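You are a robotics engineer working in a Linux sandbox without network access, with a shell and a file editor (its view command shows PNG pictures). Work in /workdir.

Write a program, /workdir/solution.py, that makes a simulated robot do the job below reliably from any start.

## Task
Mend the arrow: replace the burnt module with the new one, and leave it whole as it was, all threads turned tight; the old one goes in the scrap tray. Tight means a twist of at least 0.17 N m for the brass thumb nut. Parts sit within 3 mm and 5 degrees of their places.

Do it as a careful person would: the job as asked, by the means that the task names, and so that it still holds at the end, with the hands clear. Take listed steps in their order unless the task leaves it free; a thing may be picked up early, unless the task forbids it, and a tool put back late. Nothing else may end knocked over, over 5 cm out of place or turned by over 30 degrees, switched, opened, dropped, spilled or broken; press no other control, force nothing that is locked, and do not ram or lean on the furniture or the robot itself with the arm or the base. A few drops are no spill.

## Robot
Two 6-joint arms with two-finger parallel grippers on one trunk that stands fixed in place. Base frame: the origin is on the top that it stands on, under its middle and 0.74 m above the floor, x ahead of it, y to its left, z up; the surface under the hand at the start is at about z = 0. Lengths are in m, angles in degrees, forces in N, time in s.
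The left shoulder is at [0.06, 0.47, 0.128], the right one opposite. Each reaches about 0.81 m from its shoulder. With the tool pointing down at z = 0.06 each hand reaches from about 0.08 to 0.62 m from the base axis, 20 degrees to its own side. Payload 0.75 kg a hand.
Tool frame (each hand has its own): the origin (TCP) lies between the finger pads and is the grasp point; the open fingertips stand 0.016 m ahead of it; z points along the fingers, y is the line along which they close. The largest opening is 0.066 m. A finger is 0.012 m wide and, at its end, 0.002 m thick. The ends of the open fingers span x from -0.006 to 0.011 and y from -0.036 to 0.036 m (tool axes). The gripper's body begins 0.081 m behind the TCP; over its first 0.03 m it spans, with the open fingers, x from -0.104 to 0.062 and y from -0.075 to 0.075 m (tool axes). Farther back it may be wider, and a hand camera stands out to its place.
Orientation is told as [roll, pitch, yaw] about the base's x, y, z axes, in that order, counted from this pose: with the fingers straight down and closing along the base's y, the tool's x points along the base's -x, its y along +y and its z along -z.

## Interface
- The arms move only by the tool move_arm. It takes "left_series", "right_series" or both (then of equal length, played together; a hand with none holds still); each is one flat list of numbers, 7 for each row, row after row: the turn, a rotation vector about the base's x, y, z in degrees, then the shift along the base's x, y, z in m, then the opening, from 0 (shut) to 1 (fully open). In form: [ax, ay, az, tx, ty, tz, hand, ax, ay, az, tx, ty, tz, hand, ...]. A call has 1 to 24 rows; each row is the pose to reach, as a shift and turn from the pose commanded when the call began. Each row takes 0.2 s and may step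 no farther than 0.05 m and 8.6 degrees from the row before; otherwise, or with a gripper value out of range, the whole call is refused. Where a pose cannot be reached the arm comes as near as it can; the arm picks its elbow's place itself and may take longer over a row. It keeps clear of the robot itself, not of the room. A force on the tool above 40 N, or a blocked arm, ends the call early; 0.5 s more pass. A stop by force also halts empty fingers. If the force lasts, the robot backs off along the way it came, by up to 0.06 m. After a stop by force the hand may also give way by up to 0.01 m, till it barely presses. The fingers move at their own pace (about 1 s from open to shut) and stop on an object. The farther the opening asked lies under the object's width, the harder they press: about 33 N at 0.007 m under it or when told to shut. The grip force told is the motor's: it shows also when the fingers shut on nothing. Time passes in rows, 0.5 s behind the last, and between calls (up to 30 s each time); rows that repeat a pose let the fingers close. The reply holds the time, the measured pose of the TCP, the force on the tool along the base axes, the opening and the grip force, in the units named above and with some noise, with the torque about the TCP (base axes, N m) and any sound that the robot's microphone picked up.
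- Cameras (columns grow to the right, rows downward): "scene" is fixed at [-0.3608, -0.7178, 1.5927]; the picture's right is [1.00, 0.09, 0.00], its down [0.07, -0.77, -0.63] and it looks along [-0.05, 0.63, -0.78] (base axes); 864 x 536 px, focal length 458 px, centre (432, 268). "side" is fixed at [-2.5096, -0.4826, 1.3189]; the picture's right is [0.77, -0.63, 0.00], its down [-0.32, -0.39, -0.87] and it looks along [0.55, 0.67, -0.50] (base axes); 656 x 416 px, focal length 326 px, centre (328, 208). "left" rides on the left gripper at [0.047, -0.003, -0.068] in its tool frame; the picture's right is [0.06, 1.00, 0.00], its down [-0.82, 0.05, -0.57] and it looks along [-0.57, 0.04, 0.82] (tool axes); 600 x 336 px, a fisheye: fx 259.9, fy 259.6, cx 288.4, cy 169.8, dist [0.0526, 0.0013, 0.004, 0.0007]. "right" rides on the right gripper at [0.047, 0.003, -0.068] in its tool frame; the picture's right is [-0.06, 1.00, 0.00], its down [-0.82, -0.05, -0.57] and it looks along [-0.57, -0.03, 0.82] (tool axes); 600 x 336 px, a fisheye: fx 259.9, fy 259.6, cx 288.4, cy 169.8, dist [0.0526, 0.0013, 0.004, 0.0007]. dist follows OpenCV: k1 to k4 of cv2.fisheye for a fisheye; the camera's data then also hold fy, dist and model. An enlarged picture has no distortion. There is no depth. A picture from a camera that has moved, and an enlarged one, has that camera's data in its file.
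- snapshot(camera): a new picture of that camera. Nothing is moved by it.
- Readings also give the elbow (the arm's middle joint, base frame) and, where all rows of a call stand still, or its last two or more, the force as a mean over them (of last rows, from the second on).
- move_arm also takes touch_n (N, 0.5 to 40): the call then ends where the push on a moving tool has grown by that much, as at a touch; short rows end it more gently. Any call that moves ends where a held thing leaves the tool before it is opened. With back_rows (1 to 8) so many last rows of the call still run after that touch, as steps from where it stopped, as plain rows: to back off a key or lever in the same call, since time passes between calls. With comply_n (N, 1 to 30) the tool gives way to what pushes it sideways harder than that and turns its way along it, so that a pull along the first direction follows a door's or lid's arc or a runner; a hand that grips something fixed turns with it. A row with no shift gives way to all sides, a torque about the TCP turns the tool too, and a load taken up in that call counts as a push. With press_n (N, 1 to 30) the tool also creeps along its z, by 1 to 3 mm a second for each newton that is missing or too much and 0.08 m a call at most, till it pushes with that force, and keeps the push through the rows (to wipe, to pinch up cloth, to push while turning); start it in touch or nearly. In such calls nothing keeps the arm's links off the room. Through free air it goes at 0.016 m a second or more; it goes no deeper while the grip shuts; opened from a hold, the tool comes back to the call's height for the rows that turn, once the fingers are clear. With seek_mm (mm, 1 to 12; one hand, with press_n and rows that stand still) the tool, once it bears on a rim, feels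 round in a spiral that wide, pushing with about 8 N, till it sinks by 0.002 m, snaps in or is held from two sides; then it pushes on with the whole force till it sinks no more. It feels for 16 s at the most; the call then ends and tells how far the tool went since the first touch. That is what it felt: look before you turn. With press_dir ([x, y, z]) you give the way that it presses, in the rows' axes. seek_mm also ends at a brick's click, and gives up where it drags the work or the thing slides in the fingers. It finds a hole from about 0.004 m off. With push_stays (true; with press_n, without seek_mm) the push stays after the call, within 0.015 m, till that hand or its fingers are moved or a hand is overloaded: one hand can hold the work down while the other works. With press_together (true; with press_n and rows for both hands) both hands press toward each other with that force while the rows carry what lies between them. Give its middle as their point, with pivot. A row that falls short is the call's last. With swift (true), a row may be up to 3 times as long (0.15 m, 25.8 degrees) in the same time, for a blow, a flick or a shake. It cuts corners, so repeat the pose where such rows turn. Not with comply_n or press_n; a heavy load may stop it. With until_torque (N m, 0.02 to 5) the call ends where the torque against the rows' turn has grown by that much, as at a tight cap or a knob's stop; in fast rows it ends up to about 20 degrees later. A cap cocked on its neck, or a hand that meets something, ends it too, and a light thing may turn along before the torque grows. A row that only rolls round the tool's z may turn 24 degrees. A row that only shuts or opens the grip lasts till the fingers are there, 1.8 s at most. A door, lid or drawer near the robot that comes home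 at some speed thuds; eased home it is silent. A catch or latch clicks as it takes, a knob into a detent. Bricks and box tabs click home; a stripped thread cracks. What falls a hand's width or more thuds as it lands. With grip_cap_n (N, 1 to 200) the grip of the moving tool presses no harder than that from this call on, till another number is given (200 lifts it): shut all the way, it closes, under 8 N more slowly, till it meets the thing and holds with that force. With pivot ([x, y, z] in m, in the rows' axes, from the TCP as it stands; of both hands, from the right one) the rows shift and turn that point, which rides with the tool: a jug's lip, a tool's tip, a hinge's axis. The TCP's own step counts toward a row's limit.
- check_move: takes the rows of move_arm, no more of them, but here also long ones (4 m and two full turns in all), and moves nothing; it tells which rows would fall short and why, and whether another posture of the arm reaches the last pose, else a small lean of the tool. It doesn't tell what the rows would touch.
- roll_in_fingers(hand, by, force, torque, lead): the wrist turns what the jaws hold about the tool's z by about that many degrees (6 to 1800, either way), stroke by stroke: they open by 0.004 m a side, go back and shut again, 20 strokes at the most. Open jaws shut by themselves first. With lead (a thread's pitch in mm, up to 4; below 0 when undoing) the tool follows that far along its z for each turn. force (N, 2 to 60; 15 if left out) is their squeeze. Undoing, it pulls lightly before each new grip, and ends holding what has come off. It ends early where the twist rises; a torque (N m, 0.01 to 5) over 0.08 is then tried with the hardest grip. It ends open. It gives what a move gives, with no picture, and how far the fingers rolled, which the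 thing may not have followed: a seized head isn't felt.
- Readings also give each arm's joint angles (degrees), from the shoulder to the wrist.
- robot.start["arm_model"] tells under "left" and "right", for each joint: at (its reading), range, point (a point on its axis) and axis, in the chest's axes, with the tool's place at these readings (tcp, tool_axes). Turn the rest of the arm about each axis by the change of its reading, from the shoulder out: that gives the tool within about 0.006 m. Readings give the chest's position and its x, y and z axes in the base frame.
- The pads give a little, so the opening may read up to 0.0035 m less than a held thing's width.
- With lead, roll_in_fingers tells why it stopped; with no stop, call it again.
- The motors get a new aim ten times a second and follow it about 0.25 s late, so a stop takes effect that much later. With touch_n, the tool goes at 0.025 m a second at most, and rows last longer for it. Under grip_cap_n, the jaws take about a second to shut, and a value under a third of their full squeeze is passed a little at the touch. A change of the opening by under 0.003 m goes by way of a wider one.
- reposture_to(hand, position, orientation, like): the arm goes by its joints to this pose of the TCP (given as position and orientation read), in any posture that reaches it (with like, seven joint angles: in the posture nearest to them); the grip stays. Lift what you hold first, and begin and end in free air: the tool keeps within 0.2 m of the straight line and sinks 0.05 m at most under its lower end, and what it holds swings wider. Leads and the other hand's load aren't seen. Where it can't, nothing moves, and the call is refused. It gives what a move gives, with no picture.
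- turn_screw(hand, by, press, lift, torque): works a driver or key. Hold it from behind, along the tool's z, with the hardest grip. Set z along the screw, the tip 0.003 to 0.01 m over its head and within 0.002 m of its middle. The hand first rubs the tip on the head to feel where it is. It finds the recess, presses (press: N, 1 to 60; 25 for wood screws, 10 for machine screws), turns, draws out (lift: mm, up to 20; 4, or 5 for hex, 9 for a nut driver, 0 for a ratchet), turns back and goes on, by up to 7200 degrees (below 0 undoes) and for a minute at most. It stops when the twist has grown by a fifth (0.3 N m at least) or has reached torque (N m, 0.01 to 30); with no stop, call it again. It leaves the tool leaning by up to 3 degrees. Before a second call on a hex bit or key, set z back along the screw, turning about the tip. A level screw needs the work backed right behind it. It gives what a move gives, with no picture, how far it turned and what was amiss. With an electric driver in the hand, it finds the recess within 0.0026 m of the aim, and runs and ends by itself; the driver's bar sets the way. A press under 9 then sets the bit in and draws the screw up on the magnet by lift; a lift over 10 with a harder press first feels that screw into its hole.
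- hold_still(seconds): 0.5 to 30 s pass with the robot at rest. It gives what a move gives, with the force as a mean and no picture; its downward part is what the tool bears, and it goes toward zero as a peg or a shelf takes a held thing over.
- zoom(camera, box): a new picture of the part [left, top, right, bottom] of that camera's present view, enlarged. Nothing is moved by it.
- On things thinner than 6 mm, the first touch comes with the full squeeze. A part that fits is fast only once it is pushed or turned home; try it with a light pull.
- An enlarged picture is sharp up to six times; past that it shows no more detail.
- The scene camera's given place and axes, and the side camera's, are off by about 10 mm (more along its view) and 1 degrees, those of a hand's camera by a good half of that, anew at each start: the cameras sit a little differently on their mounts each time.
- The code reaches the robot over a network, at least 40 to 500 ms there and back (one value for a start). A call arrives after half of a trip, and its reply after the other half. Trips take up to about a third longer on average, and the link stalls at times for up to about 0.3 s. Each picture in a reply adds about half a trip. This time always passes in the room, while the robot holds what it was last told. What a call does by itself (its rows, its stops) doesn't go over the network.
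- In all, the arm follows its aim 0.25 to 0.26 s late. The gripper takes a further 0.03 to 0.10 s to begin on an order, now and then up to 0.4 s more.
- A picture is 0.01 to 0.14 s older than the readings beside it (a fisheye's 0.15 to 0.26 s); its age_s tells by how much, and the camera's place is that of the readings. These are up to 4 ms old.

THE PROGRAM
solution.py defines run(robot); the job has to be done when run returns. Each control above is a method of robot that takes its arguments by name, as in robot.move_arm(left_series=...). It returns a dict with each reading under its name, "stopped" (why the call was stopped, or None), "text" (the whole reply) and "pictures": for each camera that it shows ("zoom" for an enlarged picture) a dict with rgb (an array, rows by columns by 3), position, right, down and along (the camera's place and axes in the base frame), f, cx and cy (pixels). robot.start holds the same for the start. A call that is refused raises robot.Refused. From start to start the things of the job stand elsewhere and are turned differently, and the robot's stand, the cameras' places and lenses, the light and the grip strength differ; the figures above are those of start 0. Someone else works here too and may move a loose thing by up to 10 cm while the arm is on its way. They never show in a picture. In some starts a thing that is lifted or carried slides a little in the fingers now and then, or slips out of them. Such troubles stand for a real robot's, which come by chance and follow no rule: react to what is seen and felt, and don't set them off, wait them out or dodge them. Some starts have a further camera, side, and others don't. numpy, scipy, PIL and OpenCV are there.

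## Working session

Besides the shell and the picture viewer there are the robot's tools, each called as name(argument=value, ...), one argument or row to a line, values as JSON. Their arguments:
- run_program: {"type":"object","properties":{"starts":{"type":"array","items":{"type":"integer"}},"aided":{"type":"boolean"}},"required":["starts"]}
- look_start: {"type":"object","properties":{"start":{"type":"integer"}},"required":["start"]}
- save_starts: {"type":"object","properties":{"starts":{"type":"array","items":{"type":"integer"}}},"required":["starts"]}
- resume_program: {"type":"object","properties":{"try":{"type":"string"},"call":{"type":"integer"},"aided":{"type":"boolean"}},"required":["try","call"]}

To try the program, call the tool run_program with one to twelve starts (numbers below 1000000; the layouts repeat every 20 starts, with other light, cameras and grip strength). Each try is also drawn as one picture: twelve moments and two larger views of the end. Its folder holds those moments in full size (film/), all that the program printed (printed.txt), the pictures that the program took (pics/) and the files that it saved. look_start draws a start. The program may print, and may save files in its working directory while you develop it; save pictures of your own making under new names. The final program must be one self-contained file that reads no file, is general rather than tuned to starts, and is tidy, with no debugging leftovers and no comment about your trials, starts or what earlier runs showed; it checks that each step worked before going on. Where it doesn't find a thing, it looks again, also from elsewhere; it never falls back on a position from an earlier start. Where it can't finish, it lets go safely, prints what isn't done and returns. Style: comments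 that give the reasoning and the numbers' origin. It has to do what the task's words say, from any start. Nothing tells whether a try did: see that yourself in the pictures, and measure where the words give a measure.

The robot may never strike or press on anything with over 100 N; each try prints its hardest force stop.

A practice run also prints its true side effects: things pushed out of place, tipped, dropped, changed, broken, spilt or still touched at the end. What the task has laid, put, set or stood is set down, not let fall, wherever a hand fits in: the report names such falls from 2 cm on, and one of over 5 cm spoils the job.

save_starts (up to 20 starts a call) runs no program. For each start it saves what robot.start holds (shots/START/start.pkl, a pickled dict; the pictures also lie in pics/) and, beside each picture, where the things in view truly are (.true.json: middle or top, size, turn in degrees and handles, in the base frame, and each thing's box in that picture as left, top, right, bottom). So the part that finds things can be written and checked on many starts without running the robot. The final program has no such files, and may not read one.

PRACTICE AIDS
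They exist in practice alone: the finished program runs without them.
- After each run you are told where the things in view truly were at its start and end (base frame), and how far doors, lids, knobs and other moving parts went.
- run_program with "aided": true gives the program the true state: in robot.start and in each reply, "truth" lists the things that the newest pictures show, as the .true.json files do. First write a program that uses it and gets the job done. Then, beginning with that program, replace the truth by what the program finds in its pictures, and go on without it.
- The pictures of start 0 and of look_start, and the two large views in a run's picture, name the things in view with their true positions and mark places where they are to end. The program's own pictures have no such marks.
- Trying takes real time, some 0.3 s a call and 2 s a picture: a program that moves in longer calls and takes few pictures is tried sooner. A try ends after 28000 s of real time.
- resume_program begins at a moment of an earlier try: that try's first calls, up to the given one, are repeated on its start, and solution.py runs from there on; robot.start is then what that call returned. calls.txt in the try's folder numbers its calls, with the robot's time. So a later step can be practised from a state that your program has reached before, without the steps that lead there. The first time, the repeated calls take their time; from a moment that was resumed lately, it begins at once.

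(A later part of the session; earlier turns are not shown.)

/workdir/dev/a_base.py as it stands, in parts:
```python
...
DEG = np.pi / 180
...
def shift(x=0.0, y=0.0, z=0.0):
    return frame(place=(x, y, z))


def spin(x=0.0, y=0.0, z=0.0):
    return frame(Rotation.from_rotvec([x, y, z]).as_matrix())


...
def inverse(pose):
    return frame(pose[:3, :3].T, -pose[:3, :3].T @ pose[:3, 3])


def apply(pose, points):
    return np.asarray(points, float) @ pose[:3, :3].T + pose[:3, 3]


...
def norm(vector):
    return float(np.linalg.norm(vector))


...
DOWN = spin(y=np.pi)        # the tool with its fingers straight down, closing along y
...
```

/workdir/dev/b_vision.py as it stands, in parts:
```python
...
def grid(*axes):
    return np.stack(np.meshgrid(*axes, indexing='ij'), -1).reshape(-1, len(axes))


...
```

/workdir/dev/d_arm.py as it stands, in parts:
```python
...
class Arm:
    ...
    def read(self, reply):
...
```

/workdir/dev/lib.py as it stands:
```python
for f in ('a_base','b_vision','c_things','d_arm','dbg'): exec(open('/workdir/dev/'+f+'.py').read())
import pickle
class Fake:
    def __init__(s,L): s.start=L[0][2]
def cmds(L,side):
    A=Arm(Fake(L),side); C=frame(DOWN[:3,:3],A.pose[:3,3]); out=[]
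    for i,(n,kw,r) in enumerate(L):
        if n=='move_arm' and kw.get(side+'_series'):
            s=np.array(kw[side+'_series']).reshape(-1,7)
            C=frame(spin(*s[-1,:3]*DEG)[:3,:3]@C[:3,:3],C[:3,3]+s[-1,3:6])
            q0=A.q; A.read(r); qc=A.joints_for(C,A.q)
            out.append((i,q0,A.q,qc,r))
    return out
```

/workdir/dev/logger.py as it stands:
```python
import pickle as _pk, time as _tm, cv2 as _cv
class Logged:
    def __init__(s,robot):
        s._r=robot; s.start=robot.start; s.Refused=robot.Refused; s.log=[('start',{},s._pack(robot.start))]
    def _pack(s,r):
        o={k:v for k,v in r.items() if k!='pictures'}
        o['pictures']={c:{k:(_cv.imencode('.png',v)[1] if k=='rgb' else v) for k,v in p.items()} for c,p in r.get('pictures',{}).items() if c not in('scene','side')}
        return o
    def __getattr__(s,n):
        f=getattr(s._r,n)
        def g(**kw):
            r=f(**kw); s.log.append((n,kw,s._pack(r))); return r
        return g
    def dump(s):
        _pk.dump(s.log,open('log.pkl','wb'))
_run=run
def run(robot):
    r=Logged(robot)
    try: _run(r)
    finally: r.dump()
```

View /workdir/pics/m.png

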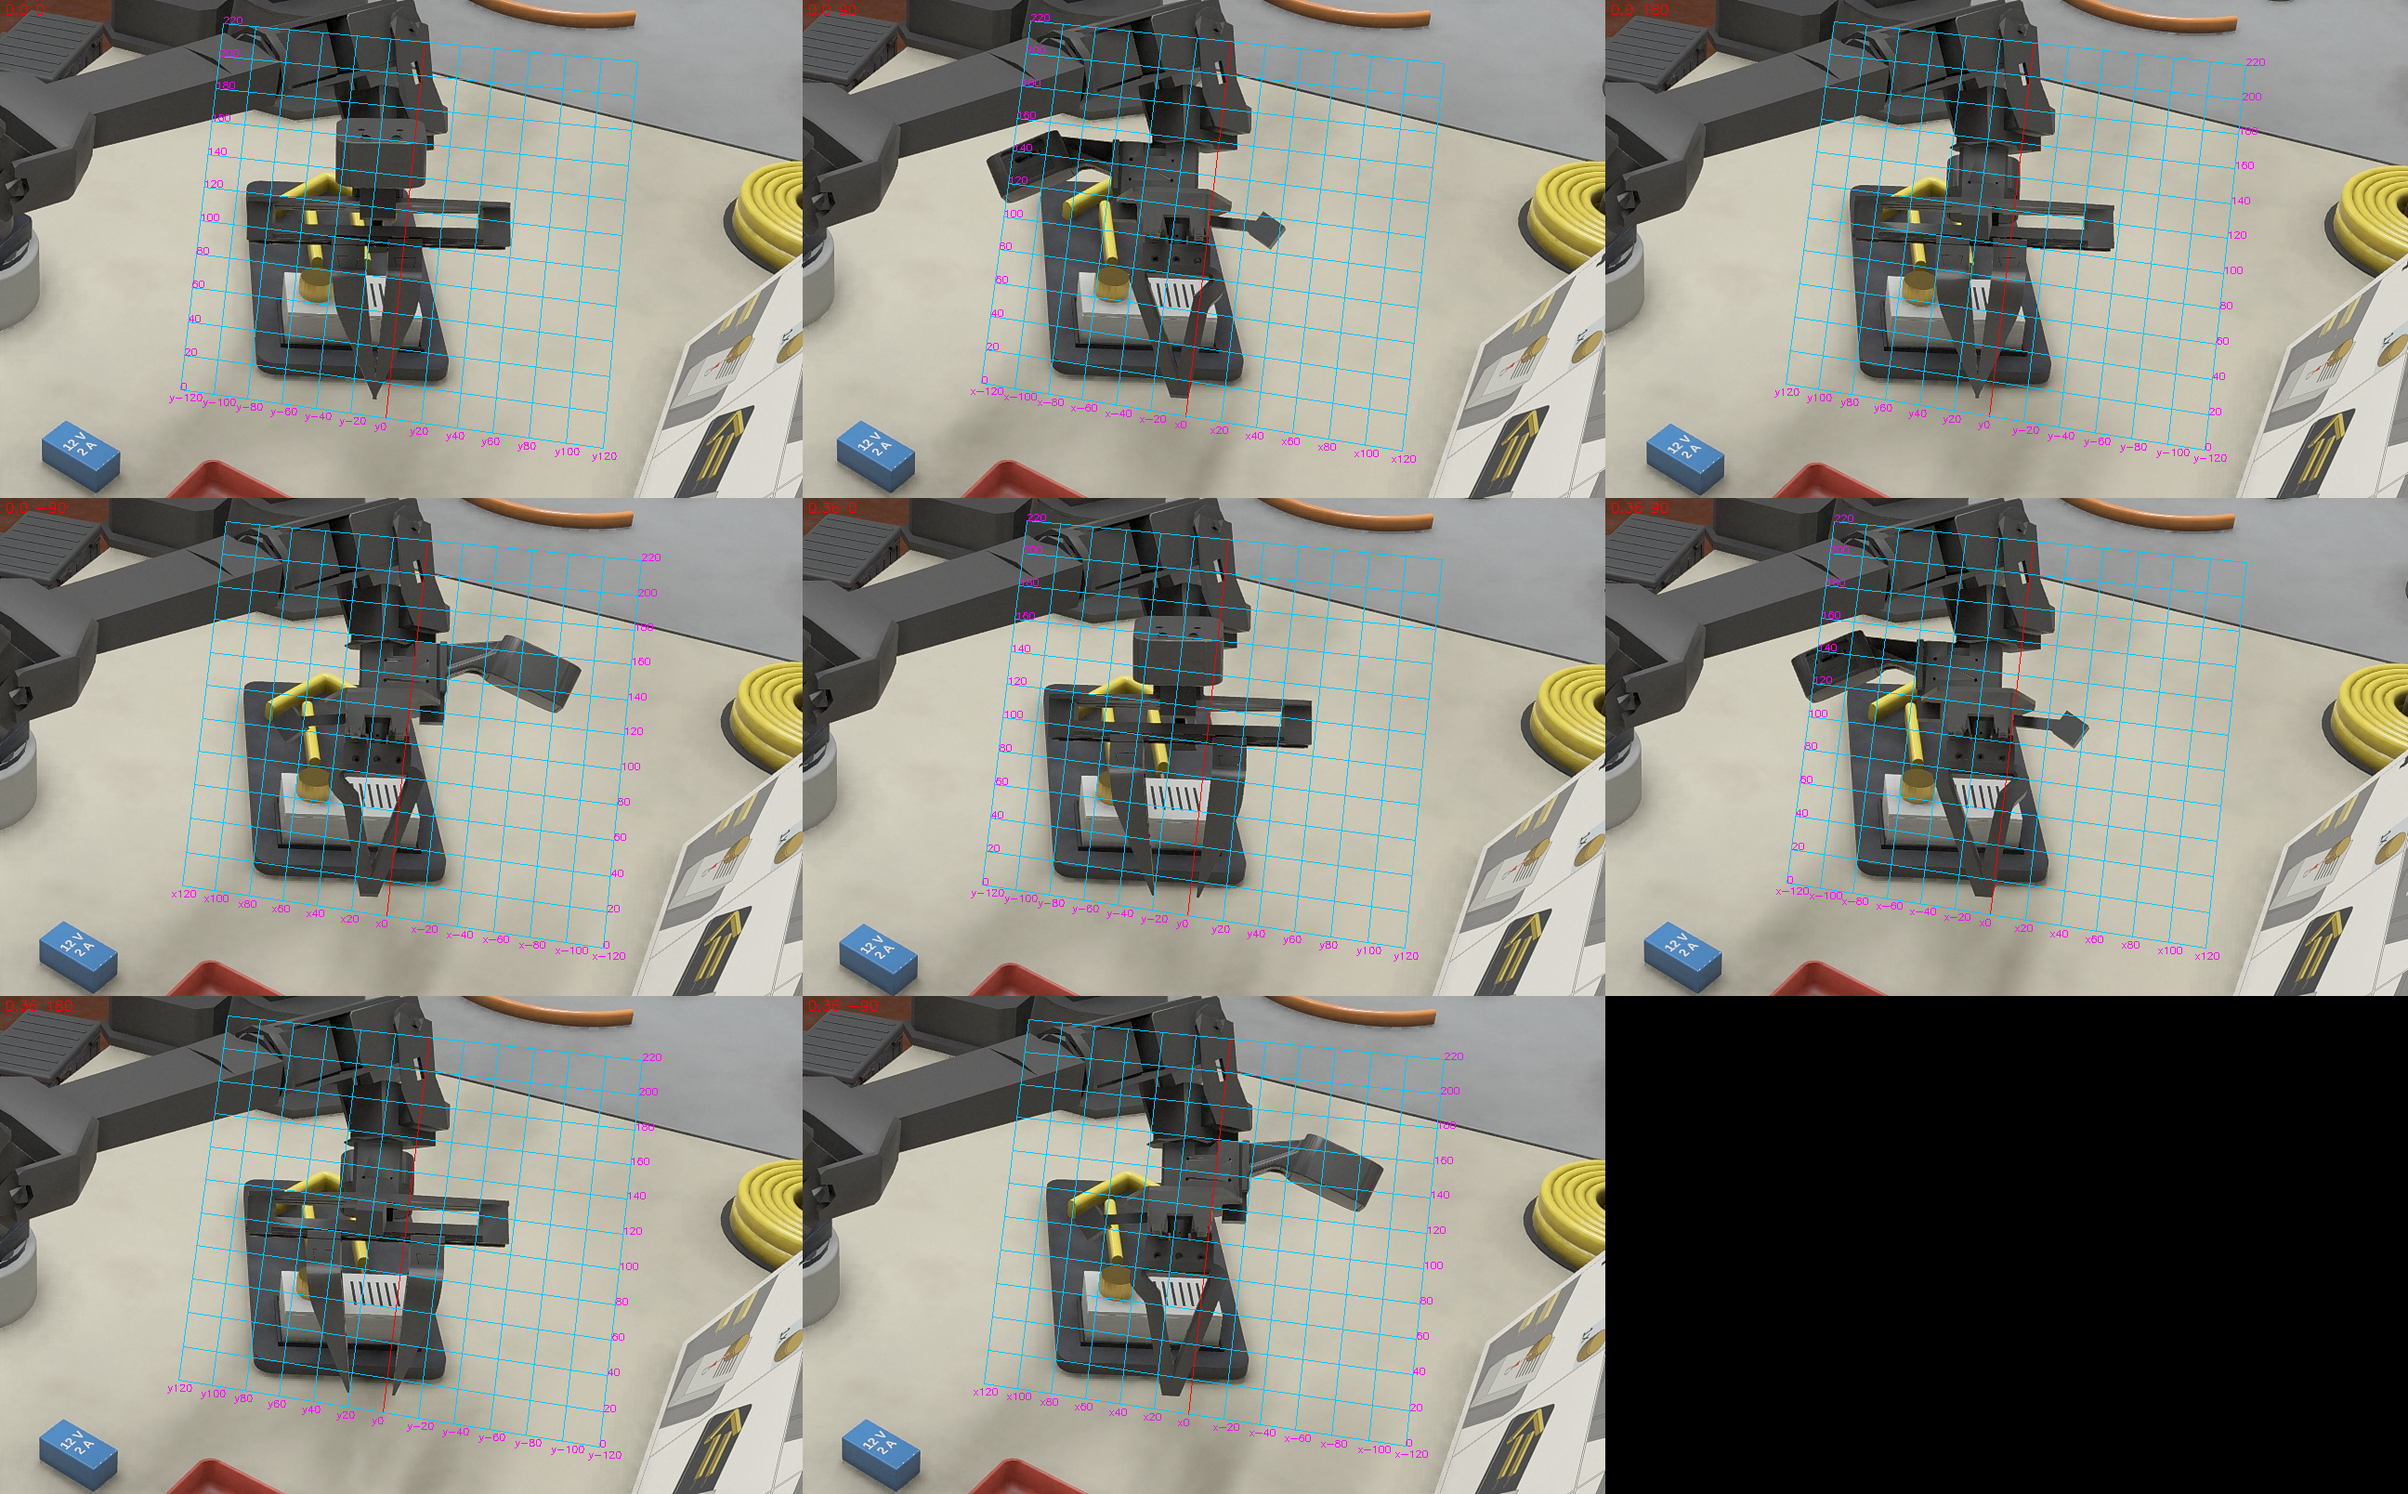

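```bash
cd /workdir/dev; cat > t13.py <<'E'
exec(open('lib.py').read())
import json,glob,itertools
def leaning(x,y,z,psi,theta,rho): return shift(x,y,z)@spin(z=psi)@spin(y=theta)@spin(z=np.pi)@DOWN@spin(z=rho)@shift(z=-.016)
def boxes(op):
    o=op/2*1000; B=[(-6,9,-o-7,o+7,0,12),(-10,12,-o-12,o+12,12,25),(-17,17,-o-18,o+18,25,45),(-26,26,-o-25,o+25,45,85),(-20,20,-75,75,85,112),(-32,28,-35,35,85,140),(25,64,-12,12,78,102),(-116,-30,-24,24,103,145),(-40,40,-40,40,140,230)]
    B=np.array(B,float)/1000; lo=np.c_[B[:,0],B[:,2],.016-B[:,5]]; hi=np.c_[B[:,1],B[:,3],.016-B[:,4]]; return lo,hi
def pts(op):
    lo,hi=boxes(op); return np.vstack([grid(*[np.linspace(a,b,int((b-a)/.012)+2) for a,b in zip(l,h)]) for l,h in zip(lo,hi)])
PR=pts(0)
def dist(P,pose,op):
    lo,hi=boxes(op); p=apply(inverse(pose),P)[:,None]; return np.linalg.norm(np.maximum(np.maximum(lo-p,p-hi),0),axis=2).min()
lefts={'std':leaning(.075,.016,.020,-np.pi/2,0,0),'+y20':leaning(.075,.016,.020,np.pi/2,20*DEG,0),'+y30':leaning(.075,.016,.020,np.pi/2,30*DEG,0),'-y20':leaning(.075,.016,.020,-np.pi/2,20*DEG,0),'-y30':leaning(.075,.016,.020,-np.pi/2,30*DEG,0),'-x30':leaning(.072,.016,.020,np.pi,30*DEG,0),'-x40':leaning(.072,.016,.020,np.pi,40*DEG,0)}
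print(apply(lefts['std'],[.045,0,-.068]))
for name,Lp in lefts.items():
    op=.054 if 'x' in name else .036; res=[]
    for yp,psi,th,rho in itertools.product((-.04,-.02,0,.016,.035),(-60,-30,0,30,60),(25,35,45,55),(0,45,90,135,180,-135,-90,-45)):
        P=leaning(.111,yp,.012,psi*DEG,th*DEG,rho*DEG); W=apply(P,PR); far=PR[:,2]<-.055
        low=W[far,2].min()
        if low<.025: continue
        c=min(dist(W[PR[:,2]<-.02],shift(z=dz)@Lp,op) for dz in (0,.02,.04))
        res.append((round(c*1000),yp,psi,th,rho,round(low*1000)))
    print(name)
    for yp in (-.04,-.02,0,.016,.035): print('  ',sorted([r for r in res if r[1]==yp],reverse=True)[:4])
E
time python3 t13.py
```

```text
[ 0.07 -0.03  0.1 ]
std
   [(11, -0.04, -30, 35, 180, 30), (11, -0.04, -60, 35, 135, 40), (10, -0.04, -60, 35, 180, 30), (9, -0.04, -60, 35, -45, 43)]
   [(0, -0.02, 60, 35, 180, 30), (0, -0.02, 60, 35, 135, 40), (0, -0.02, 60, 35, 90, 39), (0, -0.02, 60, 35, 45, 43)]
   [(0, 0, 60, 35, 180, 30), (0, 0, 60, 35, 135, 40), (0, 0, 60, 35, 90, 39), (0, 0, 60, 35, 45, 43)]
   [(0, 0.016, 60, 35, 180, 30), (0, 0.016, 60, 35, 135, 40), (0, 0.016, 60, 35, 90, 39), (0, 0.016, 60, 35, 45, 43)]
   [(0, 0.035, 60, 35, 180, 30), (0, 0.035, 60, 35, 135, 40), (0, 0.035, 60, 35, 90, 39), (0, 0.035, 60, 35, 45, 43)]
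+y20
   [(31, -0.04, -60, 35, 135, 40), (24, -0.04, -30, 35, 180, 30), (21, -0.04, -60, 35, 180, 30), (20, -0.04, -30, 35, -135, 40)]
   [(22, -0.02, -60, 35, 135, 40), (14, -0.02, -60, 35, 180, 30), (13, -0.02, -30, 35, 180, 30), (12, -0.02, -30, 35, -135, 40)]
   [(4, 0, -60, 35, 135, 40), (3, 0, -60, 35, -135, 40), (0, 0, 60, 35, 180, 30), (0, 0, 60, 35, 135, 40)]
   [(0, 0.016, 60, 35, 180, 30), (0, 0.016, 60, 35, 135, 40), (0, 0.016, 60, 35, 90, 39), (0, 0.016, 60, 35, 45, 43)]
   [(0, 0.035, 60, 35, 180, 30), (0, 0.035, 60, 35, 135, 40), (0, 0.035, 60, 35, 90, 39), (0, 0.035, 60, 35, 45, 43)]
+y30
   [(43, -0.04, -60, 35, -135, 40), (40, -0.04, -60, 35, 135, 40), (39, -0.04, -60, 35, 180, 30), (38, -0.04, -30, 35, 180, 30)]
   [(29, -0.02, -60, 35, -135, 40), (27, -0.02, -60, 35, 135, 40), (23, -0.02, -60, 35, 180, 30), (21, -0.02, -30, 35, 180, 30)]
   [(11, 0, -60, 35, 135, 40), (10, 0, -60, 35, -135, 40), (6, 0, -30, 35, -135, 40), (4, 0, -60, 35, 90, 39)]
   [(0, 0.016, 60, 35, 180, 30), (0, 0.016, 60, 35, 135, 40), (0, 0.016, 60, 35, 90, 39), (0, 0.016, 60, 35, 45, 43)]
   [(0, 0.035, 60, 35, 180, 30), (0, 0.035, 60, 35, 135, 40), (0, 0.035, 60, 35, 90, 39), (0, 0.035, 60, 35, 45, 43)]
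-y20
   [(0, -0.04, 60, 35, 180, 30), (0, -0.04, 60, 35, 135, 40), (0, -0.04, 60, 35, 90, 39), (0, -0.04, 60, 35, 45, 43)]
   [(0, -0.02, 60, 35, 180, 30), (0, -0.02, 60, 35, 135, 40), (0, -0.02, 60, 35, 90, 39), (0, -0.02, 60, 35, 45, 43)]
   [(0, 0, 60, 35, 180, 30), (0, 0, 60, 35, 135, 40), (0, 0, 60, 35, 90, 39), (0, 0, 60, 35, 45, 43)]
   [(0, 0.016, 60, 35, 180, 30), (0, 0.016, 60, 35, 135, 40), (0, 0.016, 60, 35, 90, 39), (0, 0.016, 60, 35, 45, 43)]
   [(7, 0.035, 60, 35, -135, 40), (4, 0.035, 60, 35, 135, 40), (1, 0.035, 60, 35, -45, 43), (0, 0.035, 60, 35, 180, 30)]
-y30
   [(0, -0.04, 60, 35, 180, 30), (0, -0.04, 60, 35, 135, 40), (0, -0.04, 60, 35, 90, 39), (0, -0.04, 60, 35, 45, 43)]
   [(0, -0.02, 60, 35, 180, 30), (0, -0.02, 60, 35, 135, 40), (0, -0.02, 60, 35, 90, 39), (0, -0.02, 60, 35, 45, 43)]
   [(0, 0, 60, 35, 180, 30), (0, 0, 60, 35, 135, 40), (0, 0, 60, 35, 90, 39), (0, 0, 60, 35, 45, 43)]
   [(0, 0.016, 60, 35, 180, 30), (0, 0.016, 60, 35, 135, 40), (0, 0.016, 60, 35, 90, 39), (0, 0.016, 60, 35, 45, 43)]
   [(14, 0.035, 60, 35, -135, 40), (13, 0.035, 60, 35, 135, 40), (8, 0.035, 30, 35, 135, 40), (6, 0.035, 60, 35, 180, 30)]
-x30
   [(35, -0.04, 0, 35, -135, 40), (35, -0.04, -30, 35, -135, 40), (31, -0.04, 0, 35, 180, 30), (31, -0.04, -30, 35, 135, 40)]
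   [(28, -0.02, 0, 35, 180, 30), (28, -0.02, 0, 35, -135, 40), (27, -0.02, -30, 35, 135, 40), (26, -0.02, -30, 35, 180, 30)]
   [(28, 0, 0, 35, 180, 30), (25, 0, 30, 35, 180, 30), (25, 0, 0, 35, -135, 40), (25, 0, -30, 35, 180, 30)]
   [(28, 0.016, 0, 35, 180, 30), (25, 0.016, 30, 35, 180, 30), (25, 0.016, 0, 35, 135, 40), (25, 0.016, 0, 35, -135, 40)]
   [(28, 0.035, 0, 35, 180, 30), (26, 0.035, 30, 35, 180, 30), (25, 0.035, 0, 35, 135, 40), (25, 0.035, -30, 35, 180, 30)]
-x40
   [(39, -0.04, 0, 35, 180, 30), (39, -0.04, 0, 35, 135, 40), (39, -0.04, 0, 35, -45, 43), (38, -0.04, 0, 35, -135, 40)]
   [(39, -0.02, 0, 35, 180, 30), (35, -0.02, -30, 35, 180, 30), (33, -0.02, 0, 35, 90, 39), (33, -0.02, 0, 35, -90, 39)]
   [(39, 0, 0, 35, 180, 30), (33, 0, 0, 35, 90, 39), (33, 0, 0, 35, -90, 39), (31, 0, 0, 35, 135, 40)]
   [(39, 0.016, 0, 35, 180, 30), (33, 0.016, 0, 35, 90, 39), (33, 0.016, 0, 35, -90, 39), (31, 0.016, 0, 35, 135, 40)]
   [(39, 0.035, 0, 35, 180, 30), (33, 0.035, 0, 35, 90, 39), (33, 0.035, 0, 35, -90, 39), (31, 0.035, 0, 35, 135, 40)]
real	0m10.887s
user	0m8.492s
sys	0m2.483s
```

```bash
cd /workdir; ls; ls dev; cat dev/mk.sh; cat dev/a_base.py; cat dev/d_arm.py
```

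```text
dev
lib0.py
mont.py
pics
runs
shots
solution.py
start0
a_base.py
b_vision.py
c_things.py
d_arm.py
dbg.py
e_exp.py
he.pkl
k0.py
lib.py
logger.py
mk.sh
t1.py
t10.py
t11.py
t12.py
t13.py
t2.py
t3.py
t4.py
t5.py
t6.py
t7.py
t8.py
t9.py
v0.py
v1.py
x1.py
x2.py
x3.py
x4.py
x5.py
#!/bin/bash
cd /workdir/dev; cat a_base.py b_vision.py c_things.py d_arm.py e_exp.py $1 logger.py > ../solution.py
import cv2
import numpy as np
from scipy.ndimage import map_coordinates
from scipy.spatial.transform import Rotation

MM = 0.001
DEG = np.pi / 180


class Trouble(Exception):
    """A step has not worked; the text says what was seen or felt."""


# ---------------------------------------------------------------- poses (4 x 4 matrices)

def frame(turn=np.eye(3), place=(0, 0, 0)):
    pose = np.eye(4)
    pose[:3, :3], pose[:3, 3] = turn, place
    return pose


def shift(x=0.0, y=0.0, z=0.0):
    return frame(place=(x, y, z))


def spin(x=0.0, y=0.0, z=0.0):
    return frame(Rotation.from_rotvec([x, y, z]).as_matrix())


def flat(x, y, yaw, z=0.0):
    return shift(x, y, z) @ spin(z=yaw)


def nudge(six):
    return shift(*six[:3]) @ spin(*six[3:])


def inverse(pose):
    return frame(pose[:3, :3].T, -pose[:3, :3].T @ pose[:3, 3])


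def apply(pose, points):
    return np.asarray(points, float) @ pose[:3, :3].T + pose[:3, 3]


def gap(to, origin):
    """Shift and rotation vector that lead from one pose to another, in their common axes."""
    turn = Rotation.from_matrix(to[:3, :3] @ origin[:3, :3].T).as_rotvec()
    return np.r_[to[:3, 3] - origin[:3, 3], turn]


def between(a, b, part):
    d = gap(b, a) * part
    return frame(spin(*d[3:])[:3, :3] @ a[:3, :3], a[:3, 3] + d[:3])


def yaw_of(pose):
    return np.arctan2(pose[1, 0], pose[0, 0])


def wrap(angle):
    return (angle + np.pi) % (2 * np.pi) - np.pi


def norm(vector):
    return float(np.linalg.norm(vector))


def orthonormal(columns):
    u, _, v = np.linalg.svd(np.array(columns, float).T)
    return u @ v


DOWN = spin(y=np.pi)        # the tool with its fingers straight down, closing along y


def read_pose(reply, side):
    turn = Rotation.from_euler('xyz', reply[side + '_orientation'], degrees=True).as_matrix()
    return frame(turn @ DOWN[:3, :3], reply[side + '_position'])


# ---------------------------------------------------------------- the arms

JOINTS = [0, 1, 3, 4, 5, 6]     # the third of the seven listed joints is a dummy
# Measured in slow sweeps: a joint only starts to move once its command leads by this much ...
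DEAD_BAND = np.array([0.25, 0.6, 0.25, 0.06, 0.03, 0.2]) * DEG
# ... and beyond that its motor pushes with so many N m for each radian of lead.
STIFFNESS = np.array([80, 144, 130, 25, 25, 11.0])


class Arm:
    """One arm, moved in true poses. The joints' zero errors (`offset`) and the camera's place on
    the hand (`mount`) are measured at the start. `lead` is how far each joint's command is ahead
    of the joint; moves take up the friction's dead band by it, so that small steps come out true."""

    def __init__(self, robot, side):
        self.robot, self.side = robot, side
        model = robot.start['arm_model'][side]
        chest = frame(orthonormal(robot.start['chest axes']), robot.start['chest position'])
        self.at = np.array(model['at'])[JOINTS] * DEG
        self.range = np.array(model['range'])[JOINTS] * DEG
        self.points = apply(chest, np.array(model['point'])[JOINTS])
        self.axes = np.array([chest[:3, :3] @ model['axis'][j] / norm(model['axis'][j]) for j in JOINTS])
        self.rest = chest @ frame(orthonormal(model['tool_axes']), model['tcp'])
        self.shoulder = self.points[1]
        self.offset, self.lead, self.grip = np.zeros(6), np.zeros(6), 1.0
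        self.q = self.at
        self.read(robot.start)
        self.command = self.joints_for(frame(DOWN[:3, :3], self.pose[:3, 3]), self.q)
        self.mount = inverse(self.pose) @ View(robot.start['pictures'][side]).pose

    def kinematics(self, q):
        """The tool's pose at these joint angles, and its Jacobian."""
        pose, axes, points = np.eye(4), [], []
        for axis, point, turn in zip(self.axes, self.points,
                                     Rotation.from_rotvec(self.axes * (q - self.at)[:, None]).as_matrix()):
            axes.append(pose[:3, :3] @ axis)
            points.append(apply(pose, point))
            pose = pose @ frame(turn, point - turn @ point)
        pose = pose @ self.rest
        return pose, np.hstack([np.cross(axes, pose[:3, 3] - np.array(points)), axes]).T

    def joints_for(self, pose, q):
        for _ in range(40):
            now, jacobian = self.kinematics(q)
            miss = gap(pose, now)
            if abs(miss).max() < 1e-6:
                return q
            step = np.linalg.solve(jacobian.T @ jacobian + 1e-6 * np.eye(6), jacobian.T @ miss)
            q = q + step / max(1.0, abs(step).max() / 0.35)
        return None

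    def posture(self, pose):
        """The joint readings that put the tool at a true pose, elbow up, or None if there are none.
        A nearly straight elbow (under 20 degrees) moves the tool too coarsely to count."""
        reach = pose[:3, 3] - self.shoulder
        seed = np.array([0, 15, 85, 0, 80, 0]) * DEG
        ahead = self.kinematics(seed)[0][:3, 3] - self.shoulder
        seed[0] = wrap(np.arctan2(reach[1], reach[0]) - np.arctan2(ahead[1], ahead[0])) * self.axes[0, 2]
        seed[5] = -wrap(yaw_of(pose) - yaw_of(self.kinematics(seed)[0])) * self.kinematics(seed)[1][5, 5] * -1
        q = self.joints_for(pose, seed)
        if q is None:
            return None
        q = wrap(q - self.offset)
        fits = (q > self.range[:, 0] + 4 * DEG).all() and (q < self.range[:, 1] - 4 * DEG).all()
        return q if fits and q[2] > 20 * DEG else None

    def read(self, reply):
        angles = np.array(reply[self.side + '_joint angles'])[JOINTS] * DEG
        finer = self.joints_for(read_pose(reply, self.side), angles)     # the pose has more digits
        self.q = finer if finer is not None and abs(finer - angles).max() < 0.5 * DEG else angles
        self.opening = reply[self.side + '_opening']
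        self.force = np.array(reply.get(self.side + '_mean force', reply[self.side + '_wrist_force']))
        self.torque = np.array(reply[self.side + '_wrist_torque'])
        self.reply = reply

    @property
    def pose(self):
        return self.kinematics(self.q + self.offset)[0]

    def look(self, box=None):
        if box is None:
            view = View(self.robot.snapshot(camera=self.side)['pictures'][self.side])
        else:
            view = View(self.robot.zoom(camera=self.side, box=box)['pictures']['zoom'])
        view.pose, view.q = self.pose @ self.mount, self.q
        mask_fingers(view, self.mount, self.opening)
        return view

    def send(self, targets, grip, **options):
        """Play joint targets as rows. Rows count from the commanded pose, so that is kept track
        of; it lies off the readings by the joints' lead and by a sag that changes slowly."""
        self.grip = self.grip if grip is None else grip
        sag = self.command - self.q - self.lead
        for first in range(0, len(targets), 24):
            origin, rows = self.kinematics(self.command)[0], []
            for q in targets[first:first + 24]:
                d = gap(self.kinematics(q + sag)[0], origin)
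                rows += [*(d[3:] / DEG), *d[:3], self.grip]
            self.read(self.robot.move_arm(**{self.side + '_series': [float(v) for v in rows]}, **options))
            self.command, self.lead = q + sag, q - self.q
            if self.reply['stopped']:
                self.command, self.lead = self.q + sag, np.zeros(6)
                return

    def follow(self, path, grip=None, wait=2):
        """Go through joint readings in free air. Each joint's command leads by its dead band in
        the direction in which it is going."""
        lead, last, commands, start = np.clip(self.lead, -DEAD_BAND, DEAD_BAND), self.q, [], self.q
        for q in path:
            lead = np.clip(lead + 20 * (q - last), -DEAD_BAND, DEAD_BAND)
            commands.append(q + lead)
            last = q
        self.send(commands + commands[-1:] * wait, grip)
        if self.reply['stopped']:
            raise Trouble(f'the {self.side} arm was stopped: {self.reply["stopped"]}')
        # A joint that has been dragged along lags by its dead band; the rest is the arm's sag.
        dragged = (abs(self.q - start) > 0.12 * DEG) & (abs(lead) > 0.99 * DEAD_BAND) & ((self.q - start) * lead > 0)
        self.lead = np.where(dragged, lead, np.clip(self.lead, -DEAD_BAND, DEAD_BAND))

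    def line(self, start, goal, step):
        """Joint readings along a straight line of the tool, the wrist rolling within its range."""
        end = self.posture(goal)
        if end is None:
            raise Trouble(f'the {self.side} hand does not reach {goal[:3, 3].round(3).tolist()}')
        a = self.kinematics(np.r_[start[:5], end[5]] + self.offset)[0]
        d = gap(goal, a)
        count = int(max(norm(d[:3]) / step, (norm(d[3:]) + abs(end[5] - start[5])) / (6 * DEG))) + 1
        path, q = [], start + self.offset
        for k in range(1, count + 1):
            q = self.joints_for(between(a, goal, k / count), q)
            if q is None:
                raise Trouble(f'the {self.side} hand has no straight way to its goal')
            path.append(np.r_[(q - self.offset)[:5], start[5] + (end[5] - start[5]) * k / count])
        return path

    def move(self, *poses, grip=None, step=0.03, wait=2):
        path = [self.q]
        for pose in poses:
            path += self.line(path[-1], pose, step)
        self.follow(path[1:], grip, wait)

    def settle(self, goal, within=0.5 * MM, height=1.0 * MM, tries=10):
        """Correct small misses until the readings put the fingertips at their goal. The big joints
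        stick and slip by 1 to 2 mm, so the last of a sideways miss is taken out by leaning the wrist."""
        tips = shift(z=16 * MM)
        for k in range(tries):
            miss = gap(goal @ tips, self.pose @ tips)
            upright = norm(miss[3:5]) < 1.2 * DEG
            if upright and norm(miss[:2]) < within and abs(miss[2]) < height and abs(miss[5]) < 0.5 * DEG:
                break
            if not upright or norm(miss[:2]) > 3.5 * MM:
                self.move(goal, step=3 * MM)
                continue
            jacobian = self.kinematics(self.q + self.offset)[1]
            jacobian[:3] += np.cross(jacobian[3:].T, 16 * MM * self.pose[:3, 2]).T
            change = np.linalg.solve(jacobian, np.eye(6)[2] * miss[2] * 0.8 * (abs(miss[2]) > height))
            change[3:] += np.linalg.solve(jacobian[[0, 1, 5], 3:], miss[[0, 1, 5]] * 0.85)
            self.follow([self.q + change], wait=1)
        return k

    def set_grip(self, grip, wait=6, **options):
        self.lead = np.clip(self.lead, -DEAD_BAND, DEAD_BAND)
        self.send([self.q] * wait, grip, **options)
```

```bash
cd /workdir; cat dev/b_vision.py
```

```text
# ---------------------------------------------------------------- pictures

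LIGHT, YELLOW, BLUE, RED = range(4)     # the channels in which edges are sought


class View:
    """One picture with its lens. `pose` (camera in the world) and `masked` (pixels covered
    by the fingers) are filled in by the arm that took it."""

    def __init__(self, data):
        self.focal = np.array([data['f'], data.get('fy', data['f'])])
        self.middle = np.array([data['cx'], data['cy']]) - 0.5
        self.dist = data.get('dist')
        self.pose = frame(orthonormal([data['right'], data['down'], data['along']]), data['position'])
        rgb = data['rgb'].astype(np.float32)
        self.size = np.array(rgb.shape[1::-1])
        self.masked = np.zeros(rgb.shape[:2], bool)
        # The pale bench fills most of the brighter part of any picture, so it serves as the
        # white reference against exposure and colour cast.
        grey = rgb.mean(2)
        low, high = np.percentile(grey, [72, 92])
        self.rgb = rgb / np.maximum(np.median(rgb[(grey >= low) & (grey <= high)], axis=0), 20)
        r, g, b = self.rgb.transpose(2, 0, 1)
        self.channels = np.stack([(r + g + b) / 3, (r + g) / 2 - b, b - r, r - g])

    def project(self, points):
        """Pixels of points that are given in the camera's frame."""
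        xy, z = points[..., :2], points[..., 2]
        if self.dist is None:
            scale = 1 / np.maximum(z, 1e-4)
        else:
            r = np.linalg.norm(xy, axis=-1) + 1e-12
            t = np.arctan2(r, z)
            scale = t * np.polyval([*self.dist[::-1], 1], t * t) / r
        return xy * scale[..., None] * self.focal + self.middle

    def pixels(self, points):
        return self.project(apply(inverse(self.pose), points))

    def shows(self, pixels):
        inside = ((pixels > 3) & (pixels < self.size - 4)).all(-1)
        if self.dist is not None:       # a fisheye's picture is black beyond about 67 degrees
            inside &= np.linalg.norm((pixels - self.middle) / self.focal, axis=-1) < 1.17
        i = np.clip(np.round(pixels), 0, self.size - 1).astype(int)
        return inside & ~self.masked[i[..., 1], i[..., 0]]

    def sample(self, channel, pixels):
        where = [np.broadcast_to(channel, pixels.shape[:-1]), pixels[..., 1], pixels[..., 0]]
        return map_coordinates(self.channels, where, order=1, mode='nearest')


# An edge model is a table with one row for each point on an edge: its place (3), the edge's
# direction (3), a direction across it (3), the channel, and whether that channel rises (+1)
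# or falls (-1) across the edge, or may do either (0).

def edge(a, b, across, channel, sign, step=2 * MM):
    a, b = np.array(a, float), np.array(b, float)
    count = max(2, int(norm(b - a) / step) + 1)
    rest = np.r_[(b - a) / norm(b - a), across, channel, sign]
    return np.hstack([np.linspace(a, b, count), np.tile(rest, (count, 1))])


def ring(centre, radius, channel, sign, count=40):
    t = np.arange(count) * 2 * np.pi / count
    out = np.c_[np.cos(t), np.sin(t), 0 * t]
    return np.hstack([np.array(centre) + radius * out, np.cross([0, 0, 1], out), out,
                      np.tile([channel, sign], (count, 1))])


def bar_outline(eye, a, b, section, channel, sign, step=2 * MM):
    """The two outline edges, seen from `eye`, of a convex section that runs from a to b."""
    a, b, section = np.array(a, float), np.array(b, float), np.array(section, float)
    along = (b - a) / norm(b - a)
    rays = a + section - eye
    rays -= np.outer(rays @ along, along)
    ahead = rays.mean(0)
    bearing = np.arctan2(rays @ np.cross(along, ahead), rays @ ahead)
    return np.vstack([edge(a + section[i], b + section[i], way * np.cross(along, rays[i]) / norm(rays[i]),
                           channel, sign, step)
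                      for i, way in ((bearing.argmax(), 1), (bearing.argmin(), -1))])


def box_outline(eye, size, channel, sign, corner=2 * MM, step=2 * MM, axes=(0, 1, 2)):
    """The outline of a box that stands on its frame's origin; its corners are left out."""
    half, rows = np.diag(size) / 2, []
    for i in axes:
        u, v, end = half[i - 1], half[i - 2], half[i] * (1 - 2 * corner / size[i])
        over = all(abs(eye - half[2])[j] < size[j] / 2 for j in range(3) if j != i)
        if not over:
            rows.append(bar_outline(eye, half[2] - end, half[2] + end, [u + v, u - v, -u - v, v - u],
                                    channel, sign, step))
    return np.vstack(rows)


def behind_box(eye, points, pose, size, margin=0.0):
    """Which points a box (standing on the origin of `pose`) hides from the eye."""
    back = inverse(pose @ shift(z=size[2] / 2))
    eye, half = apply(back, eye), np.array(size) / 2 + margin
    rays = apply(back, points) - eye
    rays[abs(rays) < 1e-9] = 1e-9
    a, b = (-half - eye) / rays, (half - eye) / rays
    enter, leave = np.minimum(a, b).max(1), np.maximum(a, b).min(1)
    return (enter < leave) & (enter < 0.99) & (leave > 0)


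def edge_normals(view, pose, rows):
    """Where the rows fall in the picture, with unit vectors along and across each edge."""
    points = apply(pose, rows[:, :3])
    pixels = view.project(points)
    along, across = (view.project(points + 1e-4 * rows[:, i:i + 3] @ pose[:3, :3].T) - pixels for i in (3, 6))
    along /= np.linalg.norm(along, axis=1, keepdims=True) + 1e-12
    normal = along[:, ::-1] * [-1, 1]
    normal *= np.where((normal * across).sum(1) < 0, -1, 1)[:, None]
    return pixels, along, normal


def seek_edges(view, pose, rows, reach):
    """For each row, the likeliest step in the picture within about `reach` pixels of it."""
    pixels, along, normal = edge_normals(view, pose, rows)
    steps = np.arange(-int(1.5 * reach) - 3, int(1.5 * reach) + 4.0)
    spots = (pixels[:, None, None] + normal[:, None, None] * steps[:, None, None]
             + along[:, None, None] * np.array([-1.5, 0, 1.5])[:, None])
    profile = view.sample(rows[:, 9, None, None], spots).mean(2)
    slope = (profile[:, 2:] - profile[:, :-2]) / 2
    slope = np.where(rows[:, 10:] == 0, abs(slope), slope * rows[:, 10:])
    peak = (slope[:, 1:-1] >= slope[:, 2:]) & (slope[:, 1:-1] > slope[:, :-2])
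    score = peak * np.sqrt(np.maximum(slope[:, 1:-1], 0)) * np.exp(-0.5 * (steps[2:-2] / reach) ** 2)
    best, each = score.argmax(1), np.arange(len(rows))
    left, top, right = (slope[each, best + k] for k in range(3))
    offset = steps[best + 2] + np.clip(0.5 * (left - right) / np.minimum(left - 2 * top + right, -1e-9), -0.5, 0.5)
    # Grain makes steps of up to 1 % of the bench's brightness a pixel; from 3 % on it is an edge.
    weight = np.clip((top - 0.01) / 0.02, 0, 1) * (score.max(1) > 0)
    return pixels + normal * offset[:, None], normal, weight


class Fit:
    """A model's pose in the world, as found in pictures. `share` is the part of its visible
    edge points that lie on an edge, `count` their number, `sigma` the pose's uncertainty."""

    def __init__(self, pose, share, count, covariance):
        self.pose, self.share, self.count, self.covariance = pose, share, count, covariance
        self.sigma = np.sqrt(np.diag(covariance))


def fit_edges(shots, guess, freedom, reach, hidden_by=()):
    """Move a model from `guess` until its edges lie on those of the pictures.

    shots: pairs of a view and a model (a function of the eye's place in the model's frame);
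    freedom: how far the pose may be from the guess, along and about the model's own axes;
    reach: how far off (radians, seen from the camera) edges are sought at first;
    hidden_by: (pose, size) of boxes that may stand in the way."""
    x, prior = np.zeros(6), np.diag(1 / np.array(freedom) ** 2)
    reaches = [reach * 0.62 ** k for k in range(12) if reach * 0.62 ** k > 0.006] + [0.006, 0.006]
    for angle in reaches:
        pose, found = guess @ nudge(x), []
        for view, model in shots:
            to_camera = inverse(view.pose)
            rows = model(apply(inverse(pose), view.pose[:3, 3]))
            points = apply(pose, rows[:, :3])
            keep = view.shows(view.pixels(points))
            for box in hidden_by:
                keep &= ~behind_box(view.pose[:3, 3], points, *box, margin=1.5 * MM)
            if keep.any():
                rows = rows[keep]
                found.append((view, to_camera, rows, *seek_edges(view, to_camera @ pose, rows, angle * view.focal[0])))
        if not found:
            return Fit(guess, 0.0, 0, np.linalg.inv(prior))

        def misses(six):        # in radians, so that enlarged pictures count alike
            moved = guess @ nudge(six)
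            return np.concatenate([((view.project(apply(to_camera @ moved, rows[:, :3])) - spot) * normal).sum(1)
                                   / view.focal[0] for view, to_camera, rows, spot, normal, _ in found])

        strength = np.concatenate([f[-1] for f in found])
        miss = misses(x)
        slopes = np.stack([misses(x + 1e-6 * unit) - miss for unit in np.eye(6)], 1) / 1e-6
        for k in range(5):
            scale = max(0.002, angle / (1.5 + k))
            # Neighbouring points err together, so five of them count as one.
            weight = strength / (1 + (miss / scale) ** 2) ** 2 / scale ** 2 / 5
            information = slopes.T @ (slopes * weight[:, None]) + prior
            change = -np.linalg.solve(information, slopes.T @ (weight * miss) + prior @ x)
            x, miss = x + change, miss + slopes @ change
    good = (abs(miss) < 0.004) & (strength > 0.25)
    return Fit(guess @ nudge(x), good.mean(), int(good.sum()), np.linalg.inv(information))


def best_start(shots, starts, width):
    """Of many poses, the one at which the model's edges have most contrast across `width`
    radians. It takes a fit past the wrong edges that lie near the right ones."""
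    score = np.zeros(len(starts))
    middle = starts[len(starts) // 2]
    for view, model in shots:
        rows = model(apply(inverse(middle), view.pose[:3, 3]))
        to_camera = inverse(view.pose)
        normal = edge_normals(view, to_camera @ middle, rows)[2] * width * view.focal[0]
        poses = to_camera @ np.array(starts)
        pixels = view.project(np.einsum('kij,nj->kni', poses[:, :3, :3], rows[:, :3]) + poses[:, None, :3, 3])
        step = view.sample(rows[:, 9], pixels + normal) - view.sample(rows[:, 9], pixels - normal)
        step = np.where(rows[:, 10] == 0, abs(step) / 2, step * rows[:, 10])
        score += (np.clip(step, -0.35, 0.35) * view.shows(pixels)).sum(1)
    return starts[int(score.argmax())]


def grid(*axes):
    return np.stack(np.meshgrid(*axes, indexing='ij'), -1).reshape(-1, len(axes))


def span(half, step):
    return np.arange(-round(half / step), round(half / step) + 1) * step


# The outline of one finger in the tool's frame, y counted outward from its pad. It was
# triangulated from pictures at several openings: the outer edge on the camera's side, the tip,
# and the pad's edge on the far side.
FINGER_BACK = np.array([(8.4, 1.55, 16), (14.29, 15.16, -14)]) * MM
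FINGER_TIP = np.array([(8.4, -0.05, 16), (-1.4, -0.1, 16)]) * MM
FINGER_FAR = np.array([(-1.4, -0.14, 16), (-16.14, 4.02, -24)]) * MM
# A generous polygon round all that a finger covers in its hand's picture.
FINGER_COVER = np.array([(-2.5, -1, 16), (9.5, -1, 17), (9.5, 2, 17), (17, 17, -17), (25, 17, -30), (25, 120, -30),
                         (0, 120, -90), (-40, 7, -90)]) * MM


def on_finger(points, way, opening):
    return (points + [0, opening / 2, 0]) * [1, way, 1]


def finger_model(opening):
    rows = []
    for way in (1, -1):
        for ends, part, out, step in ((FINGER_BACK, (0.05, 0.9), (1, 0, 0), 1.2), (FINGER_TIP, (0.2, 0.8), (0, -way, 0), 0.5),
                                      (FINGER_FAR, (0.05, 1.0), (0, -way, 0), 1.5)):
            a, b = on_finger(ends, way, opening)
            rows.append(edge(a + (b - a) * part[0], a + (b - a) * part[1], out, LIGHT, 1, step * MM))
    return lambda eye: np.vstack(rows)


def find_mount(pictures, told):
    """The camera's true pose in the tool's frame, from (view, opening) pairs that show the bare
    fingers. The told mount is off by some 5 mm and half a degree."""
    shots = []
    for view, opening in pictures:
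        view.pose, view.masked = told, np.zeros_like(view.masked)
        shots.append((view, finger_model(opening)))
    starts = [shift(*d) for d in grid(*[span(20 * MM, 2.5 * MM)] * 3)]
    guess = best_start(shots, starts, 0.025)
    fit = fit_edges(shots, guess, [10 * MM] * 3 + [0.7 * DEG] * 3, 0.03)
    return inverse(fit.pose) @ told, fit


def mask_fingers(view, mount, opening):
    mask = np.zeros(view.masked.shape, np.uint8)
    for way in (1, -1):
        corners = on_finger(FINGER_COVER, way, opening)
        outline = np.vstack([np.linspace(a, b, 12) for a, b in zip(corners, np.roll(corners, -1, 0))])
        pixels = np.clip(view.project(apply(inverse(mount), outline)), -5000, 5000)
        cv2.fillPoly(mask, [pixels.round().astype(np.int32)], 1)
    view.masked = mask > 0
```

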